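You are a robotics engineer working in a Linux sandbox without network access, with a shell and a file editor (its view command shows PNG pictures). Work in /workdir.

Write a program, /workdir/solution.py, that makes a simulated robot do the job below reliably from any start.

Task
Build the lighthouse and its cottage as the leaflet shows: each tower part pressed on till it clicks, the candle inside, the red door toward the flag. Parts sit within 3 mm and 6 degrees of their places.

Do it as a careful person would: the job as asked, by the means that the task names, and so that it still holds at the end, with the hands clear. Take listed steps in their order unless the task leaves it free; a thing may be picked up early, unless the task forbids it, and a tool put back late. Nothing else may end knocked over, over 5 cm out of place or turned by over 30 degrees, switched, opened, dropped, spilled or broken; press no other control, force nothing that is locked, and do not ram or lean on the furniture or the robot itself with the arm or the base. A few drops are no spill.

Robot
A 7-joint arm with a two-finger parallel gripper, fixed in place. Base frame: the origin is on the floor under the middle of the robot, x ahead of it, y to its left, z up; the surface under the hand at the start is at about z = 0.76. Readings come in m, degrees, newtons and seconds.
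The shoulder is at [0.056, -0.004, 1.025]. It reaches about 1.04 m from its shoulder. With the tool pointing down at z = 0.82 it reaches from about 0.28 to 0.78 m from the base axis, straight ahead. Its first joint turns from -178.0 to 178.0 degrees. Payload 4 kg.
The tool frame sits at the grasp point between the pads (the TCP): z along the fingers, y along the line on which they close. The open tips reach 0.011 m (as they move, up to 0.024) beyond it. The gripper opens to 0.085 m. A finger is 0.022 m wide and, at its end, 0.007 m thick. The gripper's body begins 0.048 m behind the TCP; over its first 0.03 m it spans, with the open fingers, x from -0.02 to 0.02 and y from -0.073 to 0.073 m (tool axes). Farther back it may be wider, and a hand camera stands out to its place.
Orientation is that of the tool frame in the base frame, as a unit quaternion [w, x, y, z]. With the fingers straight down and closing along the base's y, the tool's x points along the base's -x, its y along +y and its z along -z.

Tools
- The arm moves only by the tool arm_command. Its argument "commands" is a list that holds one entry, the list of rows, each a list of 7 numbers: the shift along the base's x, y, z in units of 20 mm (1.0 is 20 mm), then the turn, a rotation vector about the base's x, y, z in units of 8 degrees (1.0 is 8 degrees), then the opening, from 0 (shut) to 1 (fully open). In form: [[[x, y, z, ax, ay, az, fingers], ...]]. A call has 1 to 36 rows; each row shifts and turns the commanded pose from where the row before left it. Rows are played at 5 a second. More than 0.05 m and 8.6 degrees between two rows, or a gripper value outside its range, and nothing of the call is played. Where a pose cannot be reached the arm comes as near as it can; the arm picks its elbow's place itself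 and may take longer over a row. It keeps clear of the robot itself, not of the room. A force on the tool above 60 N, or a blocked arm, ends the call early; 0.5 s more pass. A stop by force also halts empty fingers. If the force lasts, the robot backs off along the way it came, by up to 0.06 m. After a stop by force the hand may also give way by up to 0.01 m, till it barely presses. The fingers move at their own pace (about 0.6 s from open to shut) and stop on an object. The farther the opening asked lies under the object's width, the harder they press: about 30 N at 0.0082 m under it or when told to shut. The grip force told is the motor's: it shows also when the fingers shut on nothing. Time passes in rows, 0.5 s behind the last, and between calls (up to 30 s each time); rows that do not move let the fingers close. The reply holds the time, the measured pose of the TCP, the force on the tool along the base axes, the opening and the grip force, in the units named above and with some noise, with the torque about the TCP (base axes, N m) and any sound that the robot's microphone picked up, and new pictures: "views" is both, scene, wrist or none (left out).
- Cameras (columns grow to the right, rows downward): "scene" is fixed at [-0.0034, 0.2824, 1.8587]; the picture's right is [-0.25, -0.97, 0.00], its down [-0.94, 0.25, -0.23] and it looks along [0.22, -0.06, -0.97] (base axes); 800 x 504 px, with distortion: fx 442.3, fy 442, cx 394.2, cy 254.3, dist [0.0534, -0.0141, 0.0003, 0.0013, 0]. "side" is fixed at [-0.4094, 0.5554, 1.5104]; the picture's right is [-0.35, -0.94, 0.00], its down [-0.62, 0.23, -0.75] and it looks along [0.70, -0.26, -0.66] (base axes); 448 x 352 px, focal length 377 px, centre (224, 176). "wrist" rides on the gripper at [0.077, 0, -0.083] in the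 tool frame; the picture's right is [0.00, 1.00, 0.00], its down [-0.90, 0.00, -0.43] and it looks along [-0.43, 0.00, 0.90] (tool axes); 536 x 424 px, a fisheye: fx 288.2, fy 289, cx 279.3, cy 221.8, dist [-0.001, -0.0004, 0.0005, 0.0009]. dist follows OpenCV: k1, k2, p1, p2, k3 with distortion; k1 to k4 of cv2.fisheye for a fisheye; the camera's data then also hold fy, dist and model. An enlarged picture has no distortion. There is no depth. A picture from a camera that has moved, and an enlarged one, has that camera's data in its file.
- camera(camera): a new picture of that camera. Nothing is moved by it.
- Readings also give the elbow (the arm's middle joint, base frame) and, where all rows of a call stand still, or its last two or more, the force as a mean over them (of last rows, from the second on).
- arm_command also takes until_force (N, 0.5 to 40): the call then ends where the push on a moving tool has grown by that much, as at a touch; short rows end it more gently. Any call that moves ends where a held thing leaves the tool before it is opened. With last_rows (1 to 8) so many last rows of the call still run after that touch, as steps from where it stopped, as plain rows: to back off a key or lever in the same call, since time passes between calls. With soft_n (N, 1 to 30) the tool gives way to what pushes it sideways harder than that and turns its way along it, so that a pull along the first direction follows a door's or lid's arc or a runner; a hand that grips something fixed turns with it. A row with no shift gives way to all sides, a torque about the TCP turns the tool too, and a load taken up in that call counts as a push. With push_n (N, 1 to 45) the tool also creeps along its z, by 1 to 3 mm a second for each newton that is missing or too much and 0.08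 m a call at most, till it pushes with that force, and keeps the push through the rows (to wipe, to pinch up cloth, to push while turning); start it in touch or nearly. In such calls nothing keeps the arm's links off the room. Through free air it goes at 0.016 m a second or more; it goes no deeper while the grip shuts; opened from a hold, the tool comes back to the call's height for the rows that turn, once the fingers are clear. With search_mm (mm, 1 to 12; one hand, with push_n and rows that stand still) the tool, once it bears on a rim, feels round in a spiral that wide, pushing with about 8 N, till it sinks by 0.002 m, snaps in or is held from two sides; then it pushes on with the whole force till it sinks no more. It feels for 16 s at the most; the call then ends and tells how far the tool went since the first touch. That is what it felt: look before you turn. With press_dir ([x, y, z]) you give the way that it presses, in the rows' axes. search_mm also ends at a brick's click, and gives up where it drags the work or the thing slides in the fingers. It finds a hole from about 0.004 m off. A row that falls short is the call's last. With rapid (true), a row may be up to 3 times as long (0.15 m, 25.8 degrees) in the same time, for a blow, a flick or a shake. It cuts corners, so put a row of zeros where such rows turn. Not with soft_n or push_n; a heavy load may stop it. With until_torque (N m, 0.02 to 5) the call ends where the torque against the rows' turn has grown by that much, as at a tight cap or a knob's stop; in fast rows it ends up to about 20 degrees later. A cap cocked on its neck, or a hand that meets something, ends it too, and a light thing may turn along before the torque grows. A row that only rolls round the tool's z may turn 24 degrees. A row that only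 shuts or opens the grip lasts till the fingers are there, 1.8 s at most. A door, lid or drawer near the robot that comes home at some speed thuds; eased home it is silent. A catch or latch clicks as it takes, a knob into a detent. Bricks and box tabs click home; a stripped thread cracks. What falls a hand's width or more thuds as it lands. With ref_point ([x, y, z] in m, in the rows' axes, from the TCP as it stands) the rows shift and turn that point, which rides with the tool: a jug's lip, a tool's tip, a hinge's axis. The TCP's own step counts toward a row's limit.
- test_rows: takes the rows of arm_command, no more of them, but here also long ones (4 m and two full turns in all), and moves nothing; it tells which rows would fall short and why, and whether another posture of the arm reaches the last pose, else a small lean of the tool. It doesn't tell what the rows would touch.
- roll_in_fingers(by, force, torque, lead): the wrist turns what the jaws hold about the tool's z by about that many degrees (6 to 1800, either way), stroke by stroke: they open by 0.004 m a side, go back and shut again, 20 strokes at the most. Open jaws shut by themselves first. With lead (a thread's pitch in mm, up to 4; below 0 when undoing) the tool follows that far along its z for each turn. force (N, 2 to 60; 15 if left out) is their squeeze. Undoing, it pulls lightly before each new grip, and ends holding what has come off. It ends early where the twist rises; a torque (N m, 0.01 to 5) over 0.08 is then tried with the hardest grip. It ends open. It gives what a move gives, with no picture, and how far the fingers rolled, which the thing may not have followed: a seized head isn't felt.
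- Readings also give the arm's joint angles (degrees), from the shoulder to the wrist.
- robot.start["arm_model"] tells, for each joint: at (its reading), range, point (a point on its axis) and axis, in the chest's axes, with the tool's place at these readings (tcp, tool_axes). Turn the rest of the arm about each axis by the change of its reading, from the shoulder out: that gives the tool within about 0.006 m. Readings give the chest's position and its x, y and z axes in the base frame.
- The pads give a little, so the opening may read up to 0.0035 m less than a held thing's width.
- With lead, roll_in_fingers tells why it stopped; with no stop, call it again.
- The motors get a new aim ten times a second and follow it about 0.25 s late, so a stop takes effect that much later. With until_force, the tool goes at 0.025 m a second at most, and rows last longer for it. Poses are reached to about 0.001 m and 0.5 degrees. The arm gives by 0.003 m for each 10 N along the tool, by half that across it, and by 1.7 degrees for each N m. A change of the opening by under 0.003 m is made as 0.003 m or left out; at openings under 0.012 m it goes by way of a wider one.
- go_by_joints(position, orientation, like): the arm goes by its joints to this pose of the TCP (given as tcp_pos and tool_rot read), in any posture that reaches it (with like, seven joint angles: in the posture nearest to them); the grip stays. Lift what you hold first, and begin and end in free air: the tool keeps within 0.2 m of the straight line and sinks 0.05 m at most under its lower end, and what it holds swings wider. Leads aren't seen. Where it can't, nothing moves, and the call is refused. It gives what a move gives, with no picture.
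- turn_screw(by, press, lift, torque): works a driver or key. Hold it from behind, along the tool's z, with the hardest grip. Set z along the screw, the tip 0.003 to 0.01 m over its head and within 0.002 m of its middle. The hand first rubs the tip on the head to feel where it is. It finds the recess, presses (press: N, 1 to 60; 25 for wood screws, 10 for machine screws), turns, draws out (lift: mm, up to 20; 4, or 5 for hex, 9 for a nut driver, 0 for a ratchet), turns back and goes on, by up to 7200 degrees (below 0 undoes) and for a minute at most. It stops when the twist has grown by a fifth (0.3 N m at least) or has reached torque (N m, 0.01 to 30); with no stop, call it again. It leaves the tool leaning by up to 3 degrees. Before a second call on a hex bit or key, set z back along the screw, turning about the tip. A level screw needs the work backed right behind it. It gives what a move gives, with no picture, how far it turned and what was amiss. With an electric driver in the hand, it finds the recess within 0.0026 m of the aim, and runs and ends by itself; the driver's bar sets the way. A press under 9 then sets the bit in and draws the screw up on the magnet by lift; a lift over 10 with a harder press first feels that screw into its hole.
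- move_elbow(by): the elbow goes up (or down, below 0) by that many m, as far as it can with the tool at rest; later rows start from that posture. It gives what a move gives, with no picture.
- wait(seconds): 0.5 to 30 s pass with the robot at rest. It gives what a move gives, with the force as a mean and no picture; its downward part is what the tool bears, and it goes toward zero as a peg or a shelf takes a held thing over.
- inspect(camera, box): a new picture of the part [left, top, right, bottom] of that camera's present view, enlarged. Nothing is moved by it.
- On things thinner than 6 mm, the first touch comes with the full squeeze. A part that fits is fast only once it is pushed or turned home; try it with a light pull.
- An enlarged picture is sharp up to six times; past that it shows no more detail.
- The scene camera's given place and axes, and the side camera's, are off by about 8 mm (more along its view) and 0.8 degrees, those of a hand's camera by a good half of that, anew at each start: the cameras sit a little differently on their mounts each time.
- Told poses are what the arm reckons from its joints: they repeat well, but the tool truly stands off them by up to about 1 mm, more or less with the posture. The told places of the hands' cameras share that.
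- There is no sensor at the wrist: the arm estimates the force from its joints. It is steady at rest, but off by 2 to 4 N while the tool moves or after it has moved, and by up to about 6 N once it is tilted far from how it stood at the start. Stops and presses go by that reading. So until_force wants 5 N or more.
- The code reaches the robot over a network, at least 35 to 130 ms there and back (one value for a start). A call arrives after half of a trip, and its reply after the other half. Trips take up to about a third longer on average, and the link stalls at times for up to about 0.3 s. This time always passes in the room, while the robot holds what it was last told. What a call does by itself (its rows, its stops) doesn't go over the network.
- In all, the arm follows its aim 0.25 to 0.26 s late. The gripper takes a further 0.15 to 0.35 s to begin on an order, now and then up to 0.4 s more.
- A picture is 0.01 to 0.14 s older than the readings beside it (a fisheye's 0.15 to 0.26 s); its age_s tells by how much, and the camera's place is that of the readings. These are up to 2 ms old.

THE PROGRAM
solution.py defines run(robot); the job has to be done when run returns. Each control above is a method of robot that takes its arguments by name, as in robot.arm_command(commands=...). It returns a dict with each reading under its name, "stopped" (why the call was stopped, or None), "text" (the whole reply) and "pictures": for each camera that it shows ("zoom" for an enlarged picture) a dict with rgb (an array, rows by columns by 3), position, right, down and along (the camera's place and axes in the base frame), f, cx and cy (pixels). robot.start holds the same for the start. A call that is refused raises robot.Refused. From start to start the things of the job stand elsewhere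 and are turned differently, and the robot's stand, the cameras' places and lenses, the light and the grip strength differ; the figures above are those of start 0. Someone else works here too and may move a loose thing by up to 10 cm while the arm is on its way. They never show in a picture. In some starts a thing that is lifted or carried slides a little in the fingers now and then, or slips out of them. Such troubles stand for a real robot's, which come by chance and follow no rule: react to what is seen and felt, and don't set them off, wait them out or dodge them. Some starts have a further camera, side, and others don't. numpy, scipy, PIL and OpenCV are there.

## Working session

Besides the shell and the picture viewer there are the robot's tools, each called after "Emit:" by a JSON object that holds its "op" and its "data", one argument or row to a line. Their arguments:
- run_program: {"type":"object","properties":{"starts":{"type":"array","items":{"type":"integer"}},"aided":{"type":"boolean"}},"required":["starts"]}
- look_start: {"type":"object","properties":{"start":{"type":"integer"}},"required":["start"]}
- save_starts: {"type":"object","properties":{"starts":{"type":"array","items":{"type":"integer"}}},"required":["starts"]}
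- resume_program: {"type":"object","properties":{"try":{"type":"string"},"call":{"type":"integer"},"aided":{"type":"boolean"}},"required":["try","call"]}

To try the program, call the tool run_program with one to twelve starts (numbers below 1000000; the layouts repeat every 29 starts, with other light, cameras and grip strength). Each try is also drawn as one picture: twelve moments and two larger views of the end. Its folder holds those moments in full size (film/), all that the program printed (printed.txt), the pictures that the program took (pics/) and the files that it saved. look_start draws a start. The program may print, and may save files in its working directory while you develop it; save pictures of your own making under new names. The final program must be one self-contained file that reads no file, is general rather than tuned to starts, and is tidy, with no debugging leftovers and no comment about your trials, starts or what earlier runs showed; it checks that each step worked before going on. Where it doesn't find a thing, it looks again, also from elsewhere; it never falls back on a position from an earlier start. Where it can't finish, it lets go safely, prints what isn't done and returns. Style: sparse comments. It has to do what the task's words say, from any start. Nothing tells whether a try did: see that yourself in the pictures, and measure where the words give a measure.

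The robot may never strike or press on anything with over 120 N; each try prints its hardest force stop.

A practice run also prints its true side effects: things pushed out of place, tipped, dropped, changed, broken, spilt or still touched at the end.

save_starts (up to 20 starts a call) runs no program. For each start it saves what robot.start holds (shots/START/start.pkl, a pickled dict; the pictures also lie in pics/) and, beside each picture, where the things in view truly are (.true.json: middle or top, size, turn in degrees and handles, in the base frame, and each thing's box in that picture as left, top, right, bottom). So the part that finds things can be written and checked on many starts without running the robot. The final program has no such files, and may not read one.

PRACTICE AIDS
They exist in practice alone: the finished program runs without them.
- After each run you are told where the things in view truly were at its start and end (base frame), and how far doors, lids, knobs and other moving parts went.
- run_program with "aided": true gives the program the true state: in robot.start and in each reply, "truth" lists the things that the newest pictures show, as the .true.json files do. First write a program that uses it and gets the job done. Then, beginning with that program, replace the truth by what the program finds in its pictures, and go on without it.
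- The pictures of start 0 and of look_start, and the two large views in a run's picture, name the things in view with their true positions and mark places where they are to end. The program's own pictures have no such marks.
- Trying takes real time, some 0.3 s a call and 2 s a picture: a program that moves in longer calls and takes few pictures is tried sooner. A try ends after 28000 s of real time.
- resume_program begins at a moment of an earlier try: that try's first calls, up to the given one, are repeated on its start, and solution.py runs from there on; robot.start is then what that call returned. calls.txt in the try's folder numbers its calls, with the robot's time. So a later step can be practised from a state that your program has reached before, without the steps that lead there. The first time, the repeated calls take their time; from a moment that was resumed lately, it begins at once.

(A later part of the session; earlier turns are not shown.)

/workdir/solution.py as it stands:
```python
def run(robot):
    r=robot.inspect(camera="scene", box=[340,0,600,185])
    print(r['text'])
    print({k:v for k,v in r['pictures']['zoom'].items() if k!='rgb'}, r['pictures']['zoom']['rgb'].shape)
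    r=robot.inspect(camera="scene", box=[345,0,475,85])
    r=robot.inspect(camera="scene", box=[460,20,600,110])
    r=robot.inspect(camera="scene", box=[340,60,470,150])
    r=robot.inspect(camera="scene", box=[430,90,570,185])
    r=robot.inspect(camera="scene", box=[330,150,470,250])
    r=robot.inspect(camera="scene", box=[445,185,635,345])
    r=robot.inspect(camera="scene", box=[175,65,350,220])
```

View /workdir/pics/a.png

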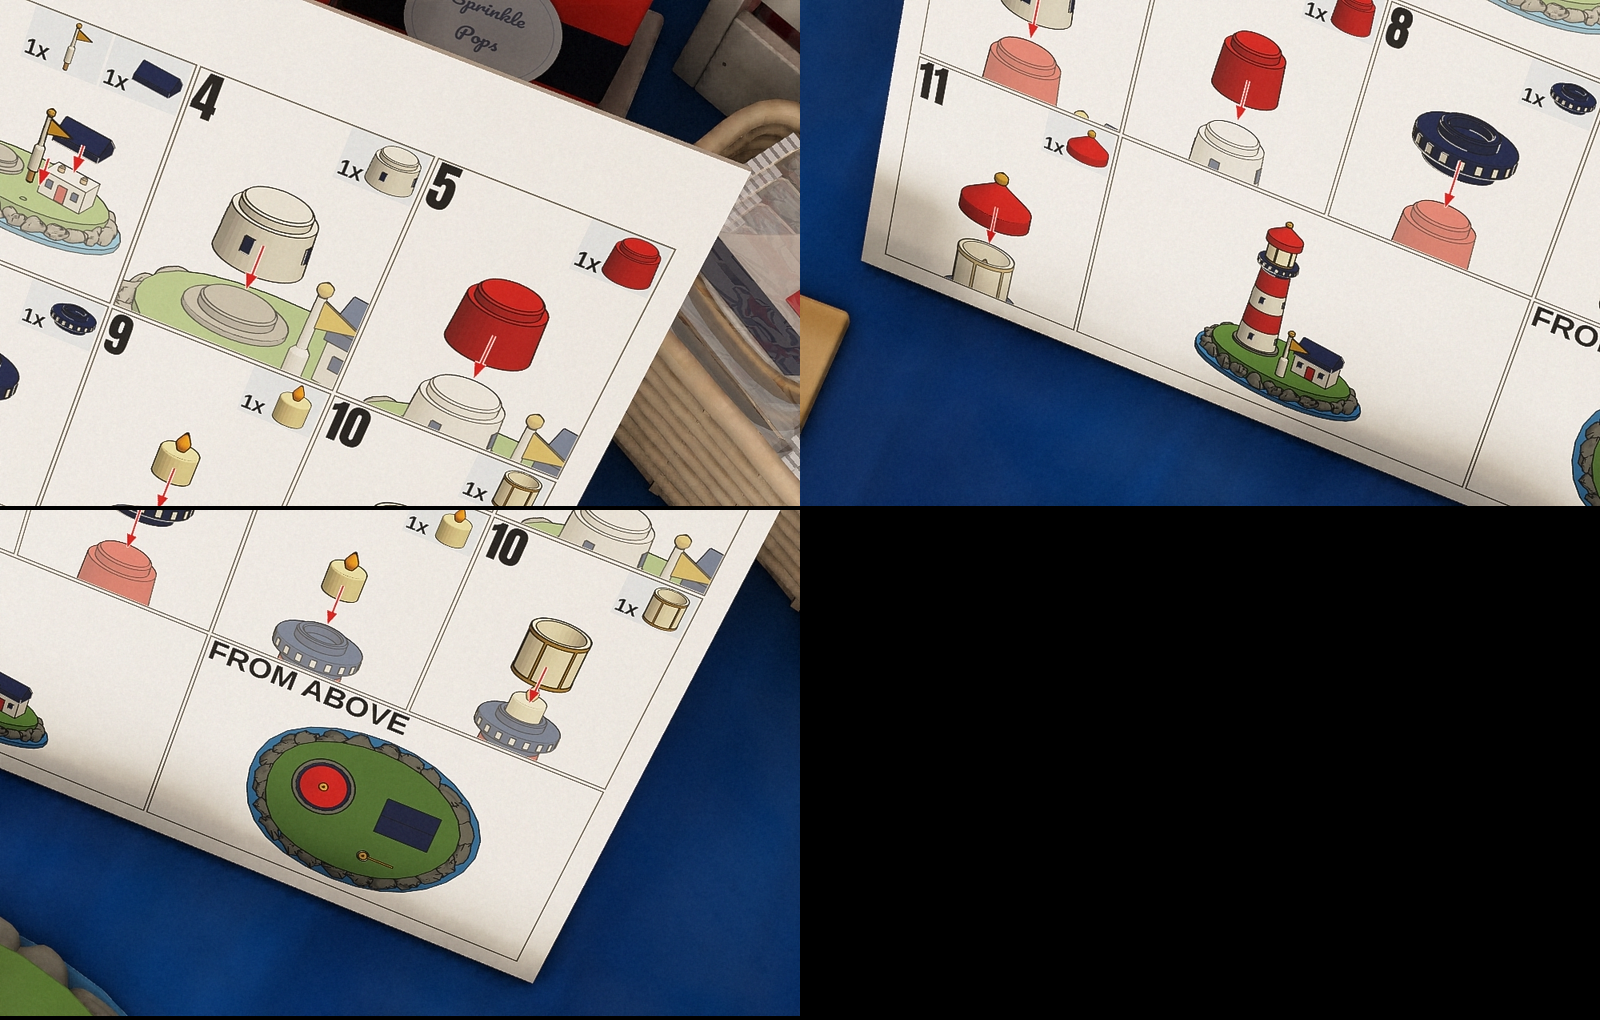

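View /workdir/pics/b.png

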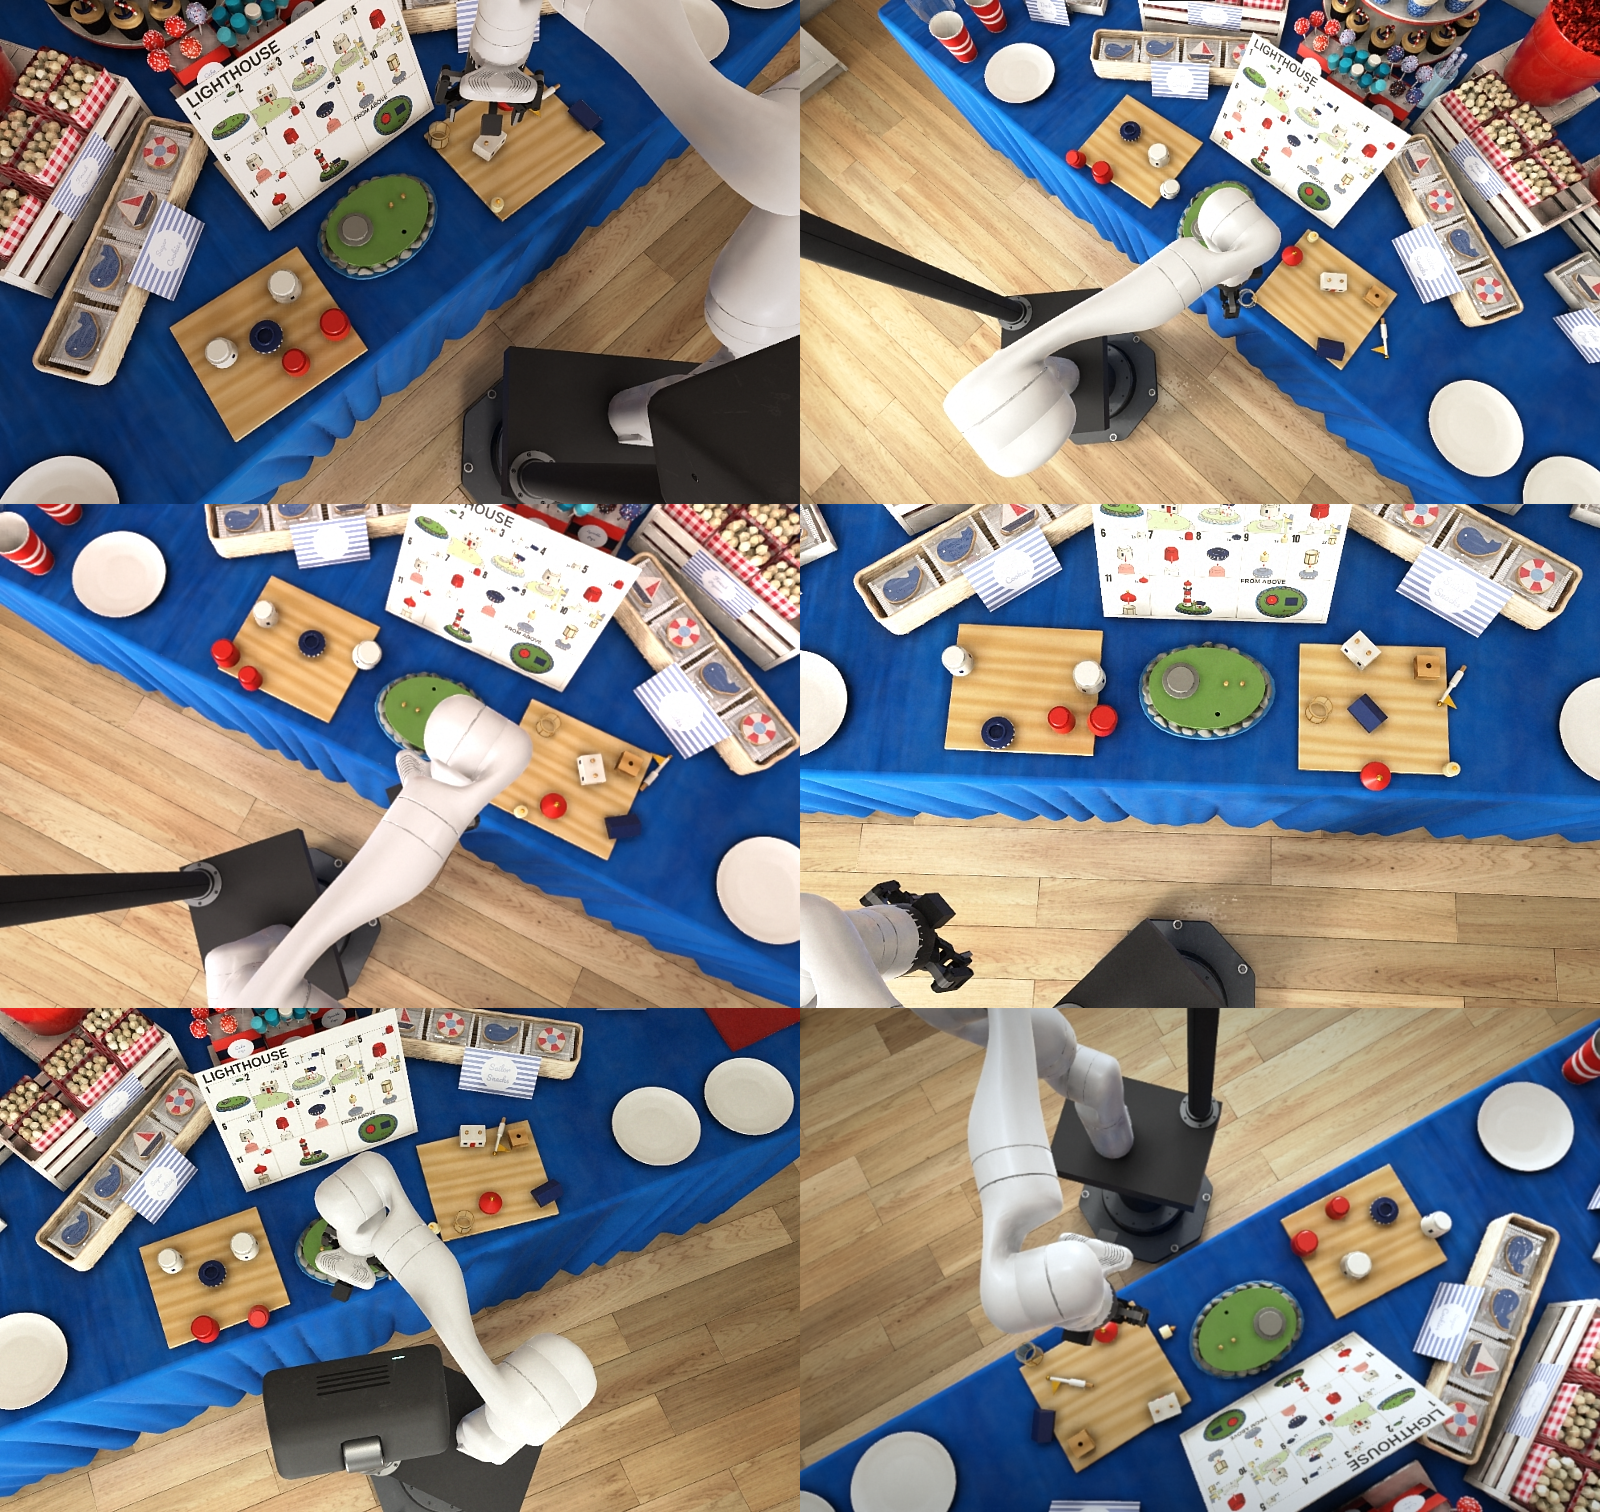

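```bash
mkdir -p /workdir/dev; cd /workdir; cat > dev/base0.py <<'E'
import numpy as np, cv2, pickle, time
from scipy.spatial.transform import Rotation as Rot

def quat_R(q): return Rot.from_quat([q[1],q[2],q[3],q[0]]).as_matrix()
def R_quat(R):
    q=Rot.from_matrix(R).as_quat(); return [q[3],q[0],q[1],q[2]]
def rv(v): return Rot.from_rotvec(v).as_matrix()
def Rz(d): return rv([0,0,np.radians(d)])
DOWN=np.diag([-1.,1,-1])
def tool(yaw,pitch=0): return Rz(yaw)@rv([0,np.radians(pitch),0])@DOWN
class A:
    def __init__(s,robot):
        s.r=robot; s.take(robot.start); s.g=1.0; s.log=[]
    def take(s,r):
        s.last=r
        if 'tcp_pos' in r:
            s.p=np.array(r['tcp_pos']); s.R=quat_R(r['tool_rot'])
        return r
    def rows(s,p,R,g=None,step=0.035,ang=7.5,hold=0):
        if g is not None: s.g=g
        d=np.array(p)-s.p; w=Rot.from_matrix(R@s.R.T).as_rotvec(degrees=True)
        n=int(max(1,np.ceil(np.linalg.norm(d)/step),np.ceil(np.linalg.norm(w)/ang)))
        return [[*(d/n/0.02),*(w/n/8),s.g]]*n+[[0,0,0,0,0,0,s.g]]*hold
    def move(s,p,R=None,g=None,step=0.035,hold=0,**kw):
        R=s.R if R is None else R
        rows=s.rows(p,R,g,step,hold=hold)
        for i in range(0,len(rows),36):
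            r=s.take(s.r.arm_command(commands=[[list(map(float,x)) for x in rows[i:i+36]]],**kw))
            if r['stopped']: break
        return r
    def zoom(s,pt,half):
        c=s.p+s.R@np.array([0.077,0,-0.083]); 
        ax=s.R@np.array([[0,1,0],[-.9026,0,-.4305],[-.4305,0,.9026]]).T
        v=ax.T@(np.array(pt)-c); th=np.arctan2(np.hypot(v[0],v[1]),v[2]); k=th/max(np.hypot(v[0],v[1]),1e-9)
        W=s.r.start['pictures']['wrist']
        u=W['cx']+W['f']*v[0]*k; w=W['cy']+W['f']*v[1]*k; h=W['f']*half/np.linalg.norm(v)
        r=s.r.inspect(camera='wrist',box=[int(max(0,u-h*1.26)),int(max(0,w-h)),int(min(536,u+h*1.26)),int(min(424,w+h))])
        return r
E
cat > dev/e1.py <<'E'
def run(robot):
    a=A(robot)
    T={t['name']:t for t in robot.start['truth']}
    print(robot.start.keys())
    out=[]
    def look(name,pt,yaw,pitch,d,half):
        R=tool(yaw,pitch); pt=np.array(pt)
        p=pt-R@(np.array([0.077,0,-0.083])+d*np.array([-.4305,0,.9026]))
        t0=time.time()
        r=a.move(p,R,hold=1)
        t1=time.time()
        z=a.zoom(pt,half)
        print(name,yaw,pitch,np.round(a.p-p,4),np.round(Rot.from_matrix(a.R@R.T).as_rotvec(degrees=True),2),r['joint angles'],r['contact_force'],r['stopped'],round(t1-t0,1),round(time.time()-t1,1))
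        out.append(dict(name=name,p=a.p,R=a.R,pic=z['pictures']['zoom'],q=r['joint angles']))
        if len(out)==1: print(r['text'],z['text'],z.keys())
    for n in ['small white storey','large red storey','blue gallery','large white storey','small red storey','rocky island','clear lantern','red dome','white cottage','battery candle','blue cottage roof','yellow flag pole']:
        c=T[n]['centre']; az=np.degrees(np.arctan2(c[1],c[0]))
        if n=='rocky island':
            for dy,pi in((0,20),(-70,10),(70,10),(0,-25)): look(n,c,az+dy,pi,0.28,0.12)
        else:
            h=0.06 if 'flag' in n else 0.042
            far=np.hypot(c[0],c[1])>0.7
            for dy,pi in((0,-35),(-60,0 if far else 15),(50,-10)): look(n,c,az+dy,pi,0.24,h)
    pickle.dump(out,open('views.pkl','wb'))
E
cat dev/base0.py dev/e1.py > solution.py
```

```text
(no output)
```

Emit:
{"op": "run_program", "data": {
  "starts": [2],
  "aided": true
}}

```text
start 2: the program ran to its end; ended at 122 s after 74 calls; force stops 0; side effects: none; picture: runs/004_start2/film.png
truly, at the start (base frame, m): rocky island middle [0.373, 0.472, 0.78], turned -45.0 degrees; battery candle middle [0.425, 0.252, 0.785], turned -173.0 degrees; white cottage middle [0.556, 0.271, 0.787], turned 146.0 degrees; blue cottage roof middle [0.64, 0.078, 0.779], turned 42.0 degrees; yellow flag pole middle [0.663, 0.16, 0.773], turned -138.0 degrees; large white storey middle [0.229, 0.631, 0.788], turned -50.0 degrees; large red storey middle [0.167, 0.532, 0.788], turned -135.0 degrees; small white storey middle [0.101, 0.723, 0.788], turned -102.0 degrees; small red storey middle [0.095, 0.591, 0.788], turned -149.0 degrees; blue gallery middle [0.135, 0.65, 0.781], turned -50.0 degrees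; clear lantern middle [0.562, 0.372, 0.788], turned -72.0 degrees; red dome middle [0.666, 0.236, 0.788], turned -53.0 degrees; cottage board middle [0.578, 0.221, 0.775], turned -47.0 degrees; lighthouse leaflet middle [0.558, 0.601, 0.893], turned -45.0 degrees
truly, at the end (base frame, m): rocky island middle [0.373, 0.472, 0.78], turned -45.0 degrees; battery candle middle [0.425, 0.252, 0.785], turned -173.0 degrees; white cottage middle [0.556, 0.271, 0.787], turned 146.0 degrees; blue cottage roof middle [0.64, 0.078, 0.779], turned 42.0 degrees; yellow flag pole middle [0.663, 0.16, 0.773], turned -138.0 degrees; large white storey middle [0.229, 0.631, 0.788], turned -50.0 degrees; large red storey middle [0.167, 0.532, 0.788], turned -135.0 degrees; small white storey middle [0.101, 0.723, 0.788], turned -102.0 degrees; small red storey middle [0.095, 0.591, 0.788], turned -149.0 degrees; blue gallery middle [0.135, 0.65, 0.781], turned -50.0 degrees; clear lantern middle [0.562, 0.372, 0.788], turned -72.0 degrees; red dome middle [0.666, 0.236, 0.788], turned -53.0 degrees; cottage board middle [0.578, 0.221, 0.775], turned -47.0 degrees; striped menu card middle [0.835, 0.264, 0.799], turned -76.0 degrees; wrapped lifebuoy biscuit middle [0.941, 0.183, 0.831], turned -74.0 degrees; wrapped whale biscuit middle [0.912, 0.297, 0.831], turned -74.0 degrees
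5 0.0055 0.0018] [ -1.87   3.49 -13.56] [5.3, 84.7, -118.2, 67.8, 93.3, 110.6, 175.6] [0.8, 0.6, -0.1] None 2.5 1.2
red dome 19.512003111272882 -35 [-0.001  -0.0005  0.0005] [-0.11 -0.09 -0.35] [-19.2, 88.3, -108.9, 116.4, 114.5, 97.5, 107.5] [-0.2, -0.4, -2.5] None 1.3 1.6
red dome -40.48799688872712 0 [ 0.0013 -0.0002 -0.0002] [-0.11  0.04 -0.11] [3.5, 73.3, -92.9, 46.8, 79.6, 103.5, 87.5] [2.4, 1.3, -1.4] None 1.7 1.0
red dome 69.51200311127289 -10 [-0.0006  0.0105  0.0008] [ -0.47   1.81 -17.14] [-8.7, 82.8, -114.3, 64.5, 93.1, 106.2, 175.5] [1.6, 0.9, -0.3] None 2.5 1.5
white cottage 25.985070327140807 -35 [ 0.0001 -0.0009  0.0007] [ 0.12 -0.09  0.21] [-18.9, 70.4, -97.1, 131.3, 106.0, 81.3, 88.7] [2.0, 1.5, -0.3] None 1.4 1.1
white cottage -34.014929672859196 15 [-0.0012  0.0002  0.0003] [ 0.01  0.27 -0.35] [-3.2, 73.7, -94.3, 57.5, 62.7, 101.7, 86.2] [1.7, 1.2, -2.0] None 2.0 1.6
white cottage 75.9850703271408 -10 [0.0008 0.0007 0.0003] [-0.51  0.98 -3.88] [-6.9, 90.5, -127.0, 85.2, 94.2, 117.5, 175.4] [1.8, 0.4, -0.4] None 2.4 1.0
battery candle 30.665447289803836 -35 [0.0241 0.0016 0.0042] [-2.27  1.67  4.8 ] [-17.7, 67.0, -106.1, 145.3, 96.5, 83.9, 82.5] [1.8, 1.4, 0.5] None 1.4 1.4
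battery candle -29.334552710196164 15 [-0.0005  0.0003 -0.0004] [ 0.    0.09 -0.11] [-12.4, 70.4, -97.3, 88.1, 56.0, 92.8, 71.0] [2.3, 0.8, -2.2] None 1.7 0.9
battery candle 80.66544728980384 -10 [ 0.0011 -0.0014 -0.0004] [ 0.01 -0.1   0.2 ] [-18.6, 78.9, -114.2, 109.6, 73.3, 98.7, 164.9] [1.8, 0.7, -0.3] None 2.0 1.5
blue cottage roof 6.948654367955713 -35 [-0.0001 -0.0001 -0.0002] [ 0.2   0.28 -0.03] [-37.6, 84.0, -105.8, 128.1, 110.0, 94.4, 98.3] [1.9, 1.2, 0.1] None 1.9 1.0
blue cottage roof -53.05134563204429 15 [-0.0003  0.0001  0.0003] [-0.22 -0.11 -0.02] [-20.7, 75.0, -94.2, 51.0, 65.6, 103.5, 91.7] [0.9, 0.6, 0.3] None 1.7 1.5
blue cottage roof 56.94865436795571 -10 [0.0038 0.0031 0.001 ] [-0.17  2.78 -9.85] [-28.9, 85.0, -116.0, 78.5, 88.5, 108.3, 175.5] [1.4, 1.0, -0.2] None 1.9 1.0
yellow flag pole 13.56761845261777 -35 [ 0.0005  0.0001 -0.0007] [0.28 0.1  0.02] [-29.1, 84.7, -103.0, 121.7, 112.9, 91.1, 102.3] [1.8, 0.4, 0.0] None 1.4 1.7
yellow flag pole -46.43238154738223 15 [-0.0003 -0.0003  0.0003] [-0.08  0.29 -0.1 ] [-6.5, 76.9, -95.5, 35.9, 71.2, 107.0, 98.9] [1.8, 1.4, -2.3] None 1.7 1.0
yellow flag pole 63.56761845261777 -10 [0.003  0.005  0.0011] [ -0.6    3.9  -15.27] [-17.0, 85.9, -117.1, 69.1, 93.6, 109.2, 175.4] [1.4, 2.7, -0.2] None 2.2 1.4
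```

```bash
cd /workdir; ls runs; cat runs/*start2/printed.txt | cut -c1-220; ls runs/*start2
```

```text
002_start1
003_start1
004_start2
dict_keys(['stopped', 'text', 'clock', 'tcp_pos', 'tool_rot', 'contact_force', 'moment', 'finger_gap', 'finger_force', 'joint angles', 'elbow', 'chest position', 'chest axes', 'truth', 'pictures', 'arm_model'])
small white storey 82.0474895746379 -35 [ 0.0004 -0.0006  0.0008] [-0.16  0.29  0.05] [86.8, 34.8, -3.7, 103.1, 39.5, 9.5, 135.7] [-0.1, 1.6, -1.1] None 3.1 1.5
clock: 3.8
tcp_pos: [0.0878, 0.6251, 0.8832]
tool_rot: [0.224, -0.626, 0.72, 0.198]
contact_force: [-0.1, 1.6, -1.1]
moment: [-0.02, 0.09, 0.11]
finger_gap: 0.0851
finger_force: 0.0
joint angles: [86.8, 34.8, -3.7, 103.1, 39.5, 9.5, 135.7]
elbow: [0.0789, 0.2391, 1.37]
joints allow a turn about the tool's z of: [180.0, -70.0]
chest position: [0.0001, 0.0001, 1.0248]
chest axes: [[1.0, 0.0001, 0.0], [-0.0001, 1.0, 0.0], [0.0, 0.0, 1.0]] 4.11 times; it has an f, cx and cy of its own dict_keys(['stopped', 'text', '4.11 times; it has an f, cx and cy of its own', 'truth', 'pictures'])
small white storey 22.047489574637893 0 [ 0.0006 -0.003  -0.0022] [ 0.85 -0.77  1.49] [88.6, 72.7, -6.8, 3.1, 7.4, 103.5, 114.7] [-0.9, -0.1, -2.0] None 2.5 1.9
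small white storey 132.0474895746379 -10 [-0.0141  0.0058  0.0008] [ -2.41   0.47 -27.99] [66.1, 75.6, -96.2, 41.1, 84.1, 96.6, 175.1] [0.3, 0.4, -0.6] None 3.0 1.2
large red storey 72.57241711227718 -35 [0.0004 0.0005 0.0004] [0.12 0.42 0.08] [34.5, 72.7, -100.8, 134.6, 105.0, 89.9, 81.0] [0.5, 2.2, -0.5] None 2.0 1.8
large red storey 12.57241711227718 15 [-0.0006  0.0003 -0.0005] [-0.09  0.03 -0.05] [43.3, 74.6, -98.0, 64.9, 63.8, 101.0, 78.7] [1.7, 2.0, -0.9] None 1.8 1.0
large red storey 122.57241711227718 -10 [-0.0001  0.0004 -0.0005] [-0.01 -0.06  0.07] [33.6, 78.3, -108.7, 91.4, 78.3, 98.1, 174.0] [1.4, 2.4, -1.9] None 2.5 1.6
blue gallery 78.26691584358777 -35 [-0.0002 -0.0002 -0.0002] [0.09 0.21 0.23] [42.6, 81.3, -99.9, 115.7, 112.4, 88.8, 100.0] [0.6, 0.6, -0.2] None 1.2 1.3
blue gallery 18.266915843587768 15 [-0.0014  0.0003  0.0003] [-0.47 -0.06  0.13] [70.1, 76.8, -98.6, 18.2, 79.1, 110.2, 105.1] [1.2, 0.5, -0.6] None 1.9 1.5
blue gallery 128.26691584358775 -10 [-0.0025  0.0052  0.0008] [ -4.35   1.59 -16.54] [55.0, 84.1, -116.2, 60.5, 94.9, 108.4, 175.3] [0.7, 0.8, -0.6] None 1.9 1.1
large white storey 70.05335508671568 -35 [-0.0003  0.0005 -0.0003] [-0.29 -0.44 -0.2 ] [36.3, 85.7, -105.9, 115.1, 114.1, 96.8, 103.0] [-0.2, 1.8, 0.3] None 1.2 1.5
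large white storey 10.053355086715683 15 [ 0.0001 -0.0005  0.0002] [ 0.15  0.13 -0.  ] [60.4, 76.3, -99.1, 20.3, 78.5, 110.0, 104.0] [0.9, 0.5, -1.7] None 1.6 1.0
large white storey 120.05335508671568 -10 [-0.0025  0.0069  0.0009] [ -4.08   2.18 -16.72] [46.5, 82.9, -115.1, 59.8, 93.4, 108.0, 175.4] [2.6, 2.2, 0.2] None 2.4 1.5
small red storey 80.86813591560366 -35 [0.0006 0.0001 0.0007] [-0.09 -0.04 -0.15] [42.8, 70.0, -94.7, 126.0, 106.3, 82.1, 87.5] [1.5, 2.5, -0.7] None 1.3 1.0
small red storey 20.86813591560366 15 [-0.0014 -0.0001 -0.0005] [-0.1  -0.18  0.19] [58.5, 74.5, -94.7, 49.8, 65.6, 103.4, 87.5] [1.9, 0.9, -0.8] None 1.4 1.4
small red storey 130.86813591560366 -10 [-0.0009 -0.0009 -0.0005] [-0.98  0.33 -3.97] [53.5, 90.6, -127.7, 80.6, 97.8, 117.5, 175.5] [1.3, 1.0, 0.1] None 2.5 1.0
rocky island 51.68229643656259 20 [-0.0004  0.0004 -0.0001] [-0.   -0.18 -0.25] [50.3, 66.0, -37.8, 20.0, 30.3, 117.3, 167.7] [0.2, -0.5, -3.4] None 2.3 1.5
rocky island -18.317703563437412 10 [ 0.0006 -0.0002 -0.0002] [-0.09  0.13 -0.16] [37.2, 45.2, -33.2, 63.3, 13.2, 78.8, 96.4] [0.9, 1.2, -1.5] None 1.7 1.1
rocky island 121.68229643656258 10 [-0.0059  0.0027 -0.001 ] [ 2.000e-02 -0.000e+00 -3.274e+01] [35.2, 72.5, -99.6, 55.1, 79.7, 117.5, 175.4] [1.0, 1.2, -1.7] None 2.4 1.6
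rocky island 51.68229643656259 -25 [0.0002 0.0005 0.0005] [ 0.15 -0.22  0.17] [7.9, 57.0, -94.7, 120.5, 84.5, 72.1, 98.7] [1.2, 0.3, -0.3] None 1.1 1.5
clear lantern 33.50144012675291 -35 [-0.0004 -0.0002 -0.0007] [-0.2   0.15  0.23] [-8.8, 63.6, -86.2, 120.5, 104.8, 67.9, 93.7] [-0.4, 1.9, 0.1] None 1.1 1.7
clear lantern -26.49855987324709 15 [-0.0004  0.0007 -0.0007] [-0.25 -0.06 -0.06] [15.2, 72.4, -83.4, 35.2, 59.5, 103.6, 99.5] [1.3, 1.4, -2.0] None 1.8 1.6
clear lantern 83.50144012675291 -10 [0.0015 0.0055 0.0018] [ -1.87   3.49 -13.56] [5.3, 84.7, -118.2, 67.8, 93.3, 110.6, 175.6] [0.8, 0.6, -0.1] None 2.5 1.2
red dome 19.512003111272882 -35 [-0.001  -0.0005  0.0005] [-0.11 -0.09 -0.35] [-19.2, 88.3, -108.9, 116.4, 114.5, 97.5, 107.5] [-0.2, -0.4, -2.5] None 1.3 1.6
red dome -40.48799688872712 0 [ 0.0013 -0.0002 -0.0002] [-0.11  0.04 -0.11] [3.5, 73.3, -92.9, 46.8, 79.6, 103.5, 87.5] [2.4, 1.3, -1.4] None 1.7 1.0
red dome 69.51200311127289 -10 [-0.0006  0.0105  0.0008] [ -0.47   1.81 -17.14] [-8.7, 82.8, -114.3, 64.5, 93.1, 106.2, 175.5] [1.6, 0.9, -0.3] None 2.5 1.5
white cottage 25.985070327140807 -35 [ 0.0001 -0.0009  0.0007] [ 0.12 -0.09  0.21] [-18.9, 70.4, -97.1, 131.3, 106.0, 81.3, 88.7] [2.0, 1.5, -0.3] None 1.4 1.1
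white cottage -34.014929672859196 15 [-0.0012  0.0002  0.0003] [ 0.01  0.27 -0.35] [-3.2, 73.7, -94.3, 57.5, 62.7, 101.7, 86.2] [1.7, 1.2, -2.0] None 2.0 1.6
white cottage 75.9850703271408 -10 [0.0008 0.0007 0.0003] [-0.51  0.98 -3.88] [-6.9, 90.5, -127.0, 85.2, 94.2, 117.5, 175.4] [1.8, 0.4, -0.4] None 2.4 1.0
battery candle 30.665447289803836 -35 [0.0241 0.0016 0.0042] [-2.27  1.67  4.8 ] [-17.7, 67.0, -106.1, 145.3, 96.5, 83.9, 82.5] [1.8, 1.4, 0.5] None 1.4 1.4
battery candle -29.334552710196164 15 [-0.0005  0.0003 -0.0004] [ 0.    0.09 -0.11] [-12.4, 70.4, -97.3, 88.1, 56.0, 92.8, 71.0] [2.3, 0.8, -2.2] None 1.7 0.9
battery candle 80.66544728980384 -10 [ 0.0011 -0.0014 -0.0004] [ 0.01 -0.1   0.2 ] [-18.6, 78.9, -114.2, 109.6, 73.3, 98.7, 164.9] [1.8, 0.7, -0.3] None 2.0 1.5
blue cottage roof 6.948654367955713 -35 [-0.0001 -0.0001 -0.0002] [ 0.2   0.28 -0.03] [-37.6, 84.0, -105.8, 128.1, 110.0, 94.4, 98.3] [1.9, 1.2, 0.1] None 1.9 1.0
blue cottage roof -53.05134563204429 15 [-0.0003  0.0001  0.0003] [-0.22 -0.11 -0.02] [-20.7, 75.0, -94.2, 51.0, 65.6, 103.5, 91.7] [0.9, 0.6, 0.3] None 1.7 1.5
blue cottage roof 56.94865436795571 -10 [0.0038 0.0031 0.001 ] [-0.17  2.78 -9.85] [-28.9, 85.0, -116.0, 78.5, 88.5, 108.3, 175.5] [1.4, 1.0, -0.2] None 1.9 1.0
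yellow flag pole 13.56761845261777 -35 [ 0.0005  0.0001 -0.0007] [0.28 0.1  0.02] [-29.1, 84.7, -103.0, 121.7, 112.9, 91.1, 102.3] [1.8, 0.4, 0.0] None 1.4 1.7
yellow flag pole -46.43238154738223 15 [-0.0003 -0.0003  0.0003] [-0.08  0.29 -0.1 ] [-6.5, 76.9, -95.5, 35.9, 71.2, 107.0, 98.9] [1.8, 1.4, -2.3] None 1.7 1.0
yellow flag pole 63.56761845261777 -10 [0.003  0.005  0.0011] [ -0.6    3.9  -15.27] [-17.0, 85.9, -117.1, 69.1, 93.6, 109.2, 175.4] [1.4, 2.7, -0.2] None 2.2 1.4
calls.txt
film
film.png
pics
printed.txt
solution.py
views.pkl
```

```bash
cd /workdir; cat > dev/sheet.py <<'E'
import sys,pickle,numpy as np,cv2
def sheet(ims,cols,w=None,path='pics/a.png'):
    w=w or max(i.shape[1] for i in ims); out=[]
    ims=[cv2.resize(i,(w,int(i.shape[0]*w/i.shape[1])),interpolation=cv2.INTER_AREA) for i in ims]
    h=max(i.shape[0] for i in ims)
    S=np.zeros((h*((len(ims)+cols-1)//cols),w*cols,3),np.uint8)
    for k,i in enumerate(ims): S[h*(k//cols):h*(k//cols)+i.shape[0],w*(k%cols):w*(k%cols)+w]=i
    cv2.imwrite(path,S[:,:,::-1])
E
python3 -c "
import sys;sys.path.insert(0,'dev')
from sheet import *
V=pickle.load(open('runs/004_start2/views.pkl','rb'))
print([v['pic']['rgb'].shape for v in V[:4]],V[0]['pic']['f'])
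sheet([V[i]['pic']['rgb'] for i in (0,1,3,4,6,7,9,10,12,15,17,18)],3,530,'pics/a.png')
sheet([V[i]['pic']['rgb'] for i in (19,20,22,23,25,26,28,29,31,32,34,35)],3,530,'pics/b.png')
"
```

```text
[(536, 536, 3), (536, 536, 3), (536, 536, 3), (536, 536, 3)] 1183.8
```

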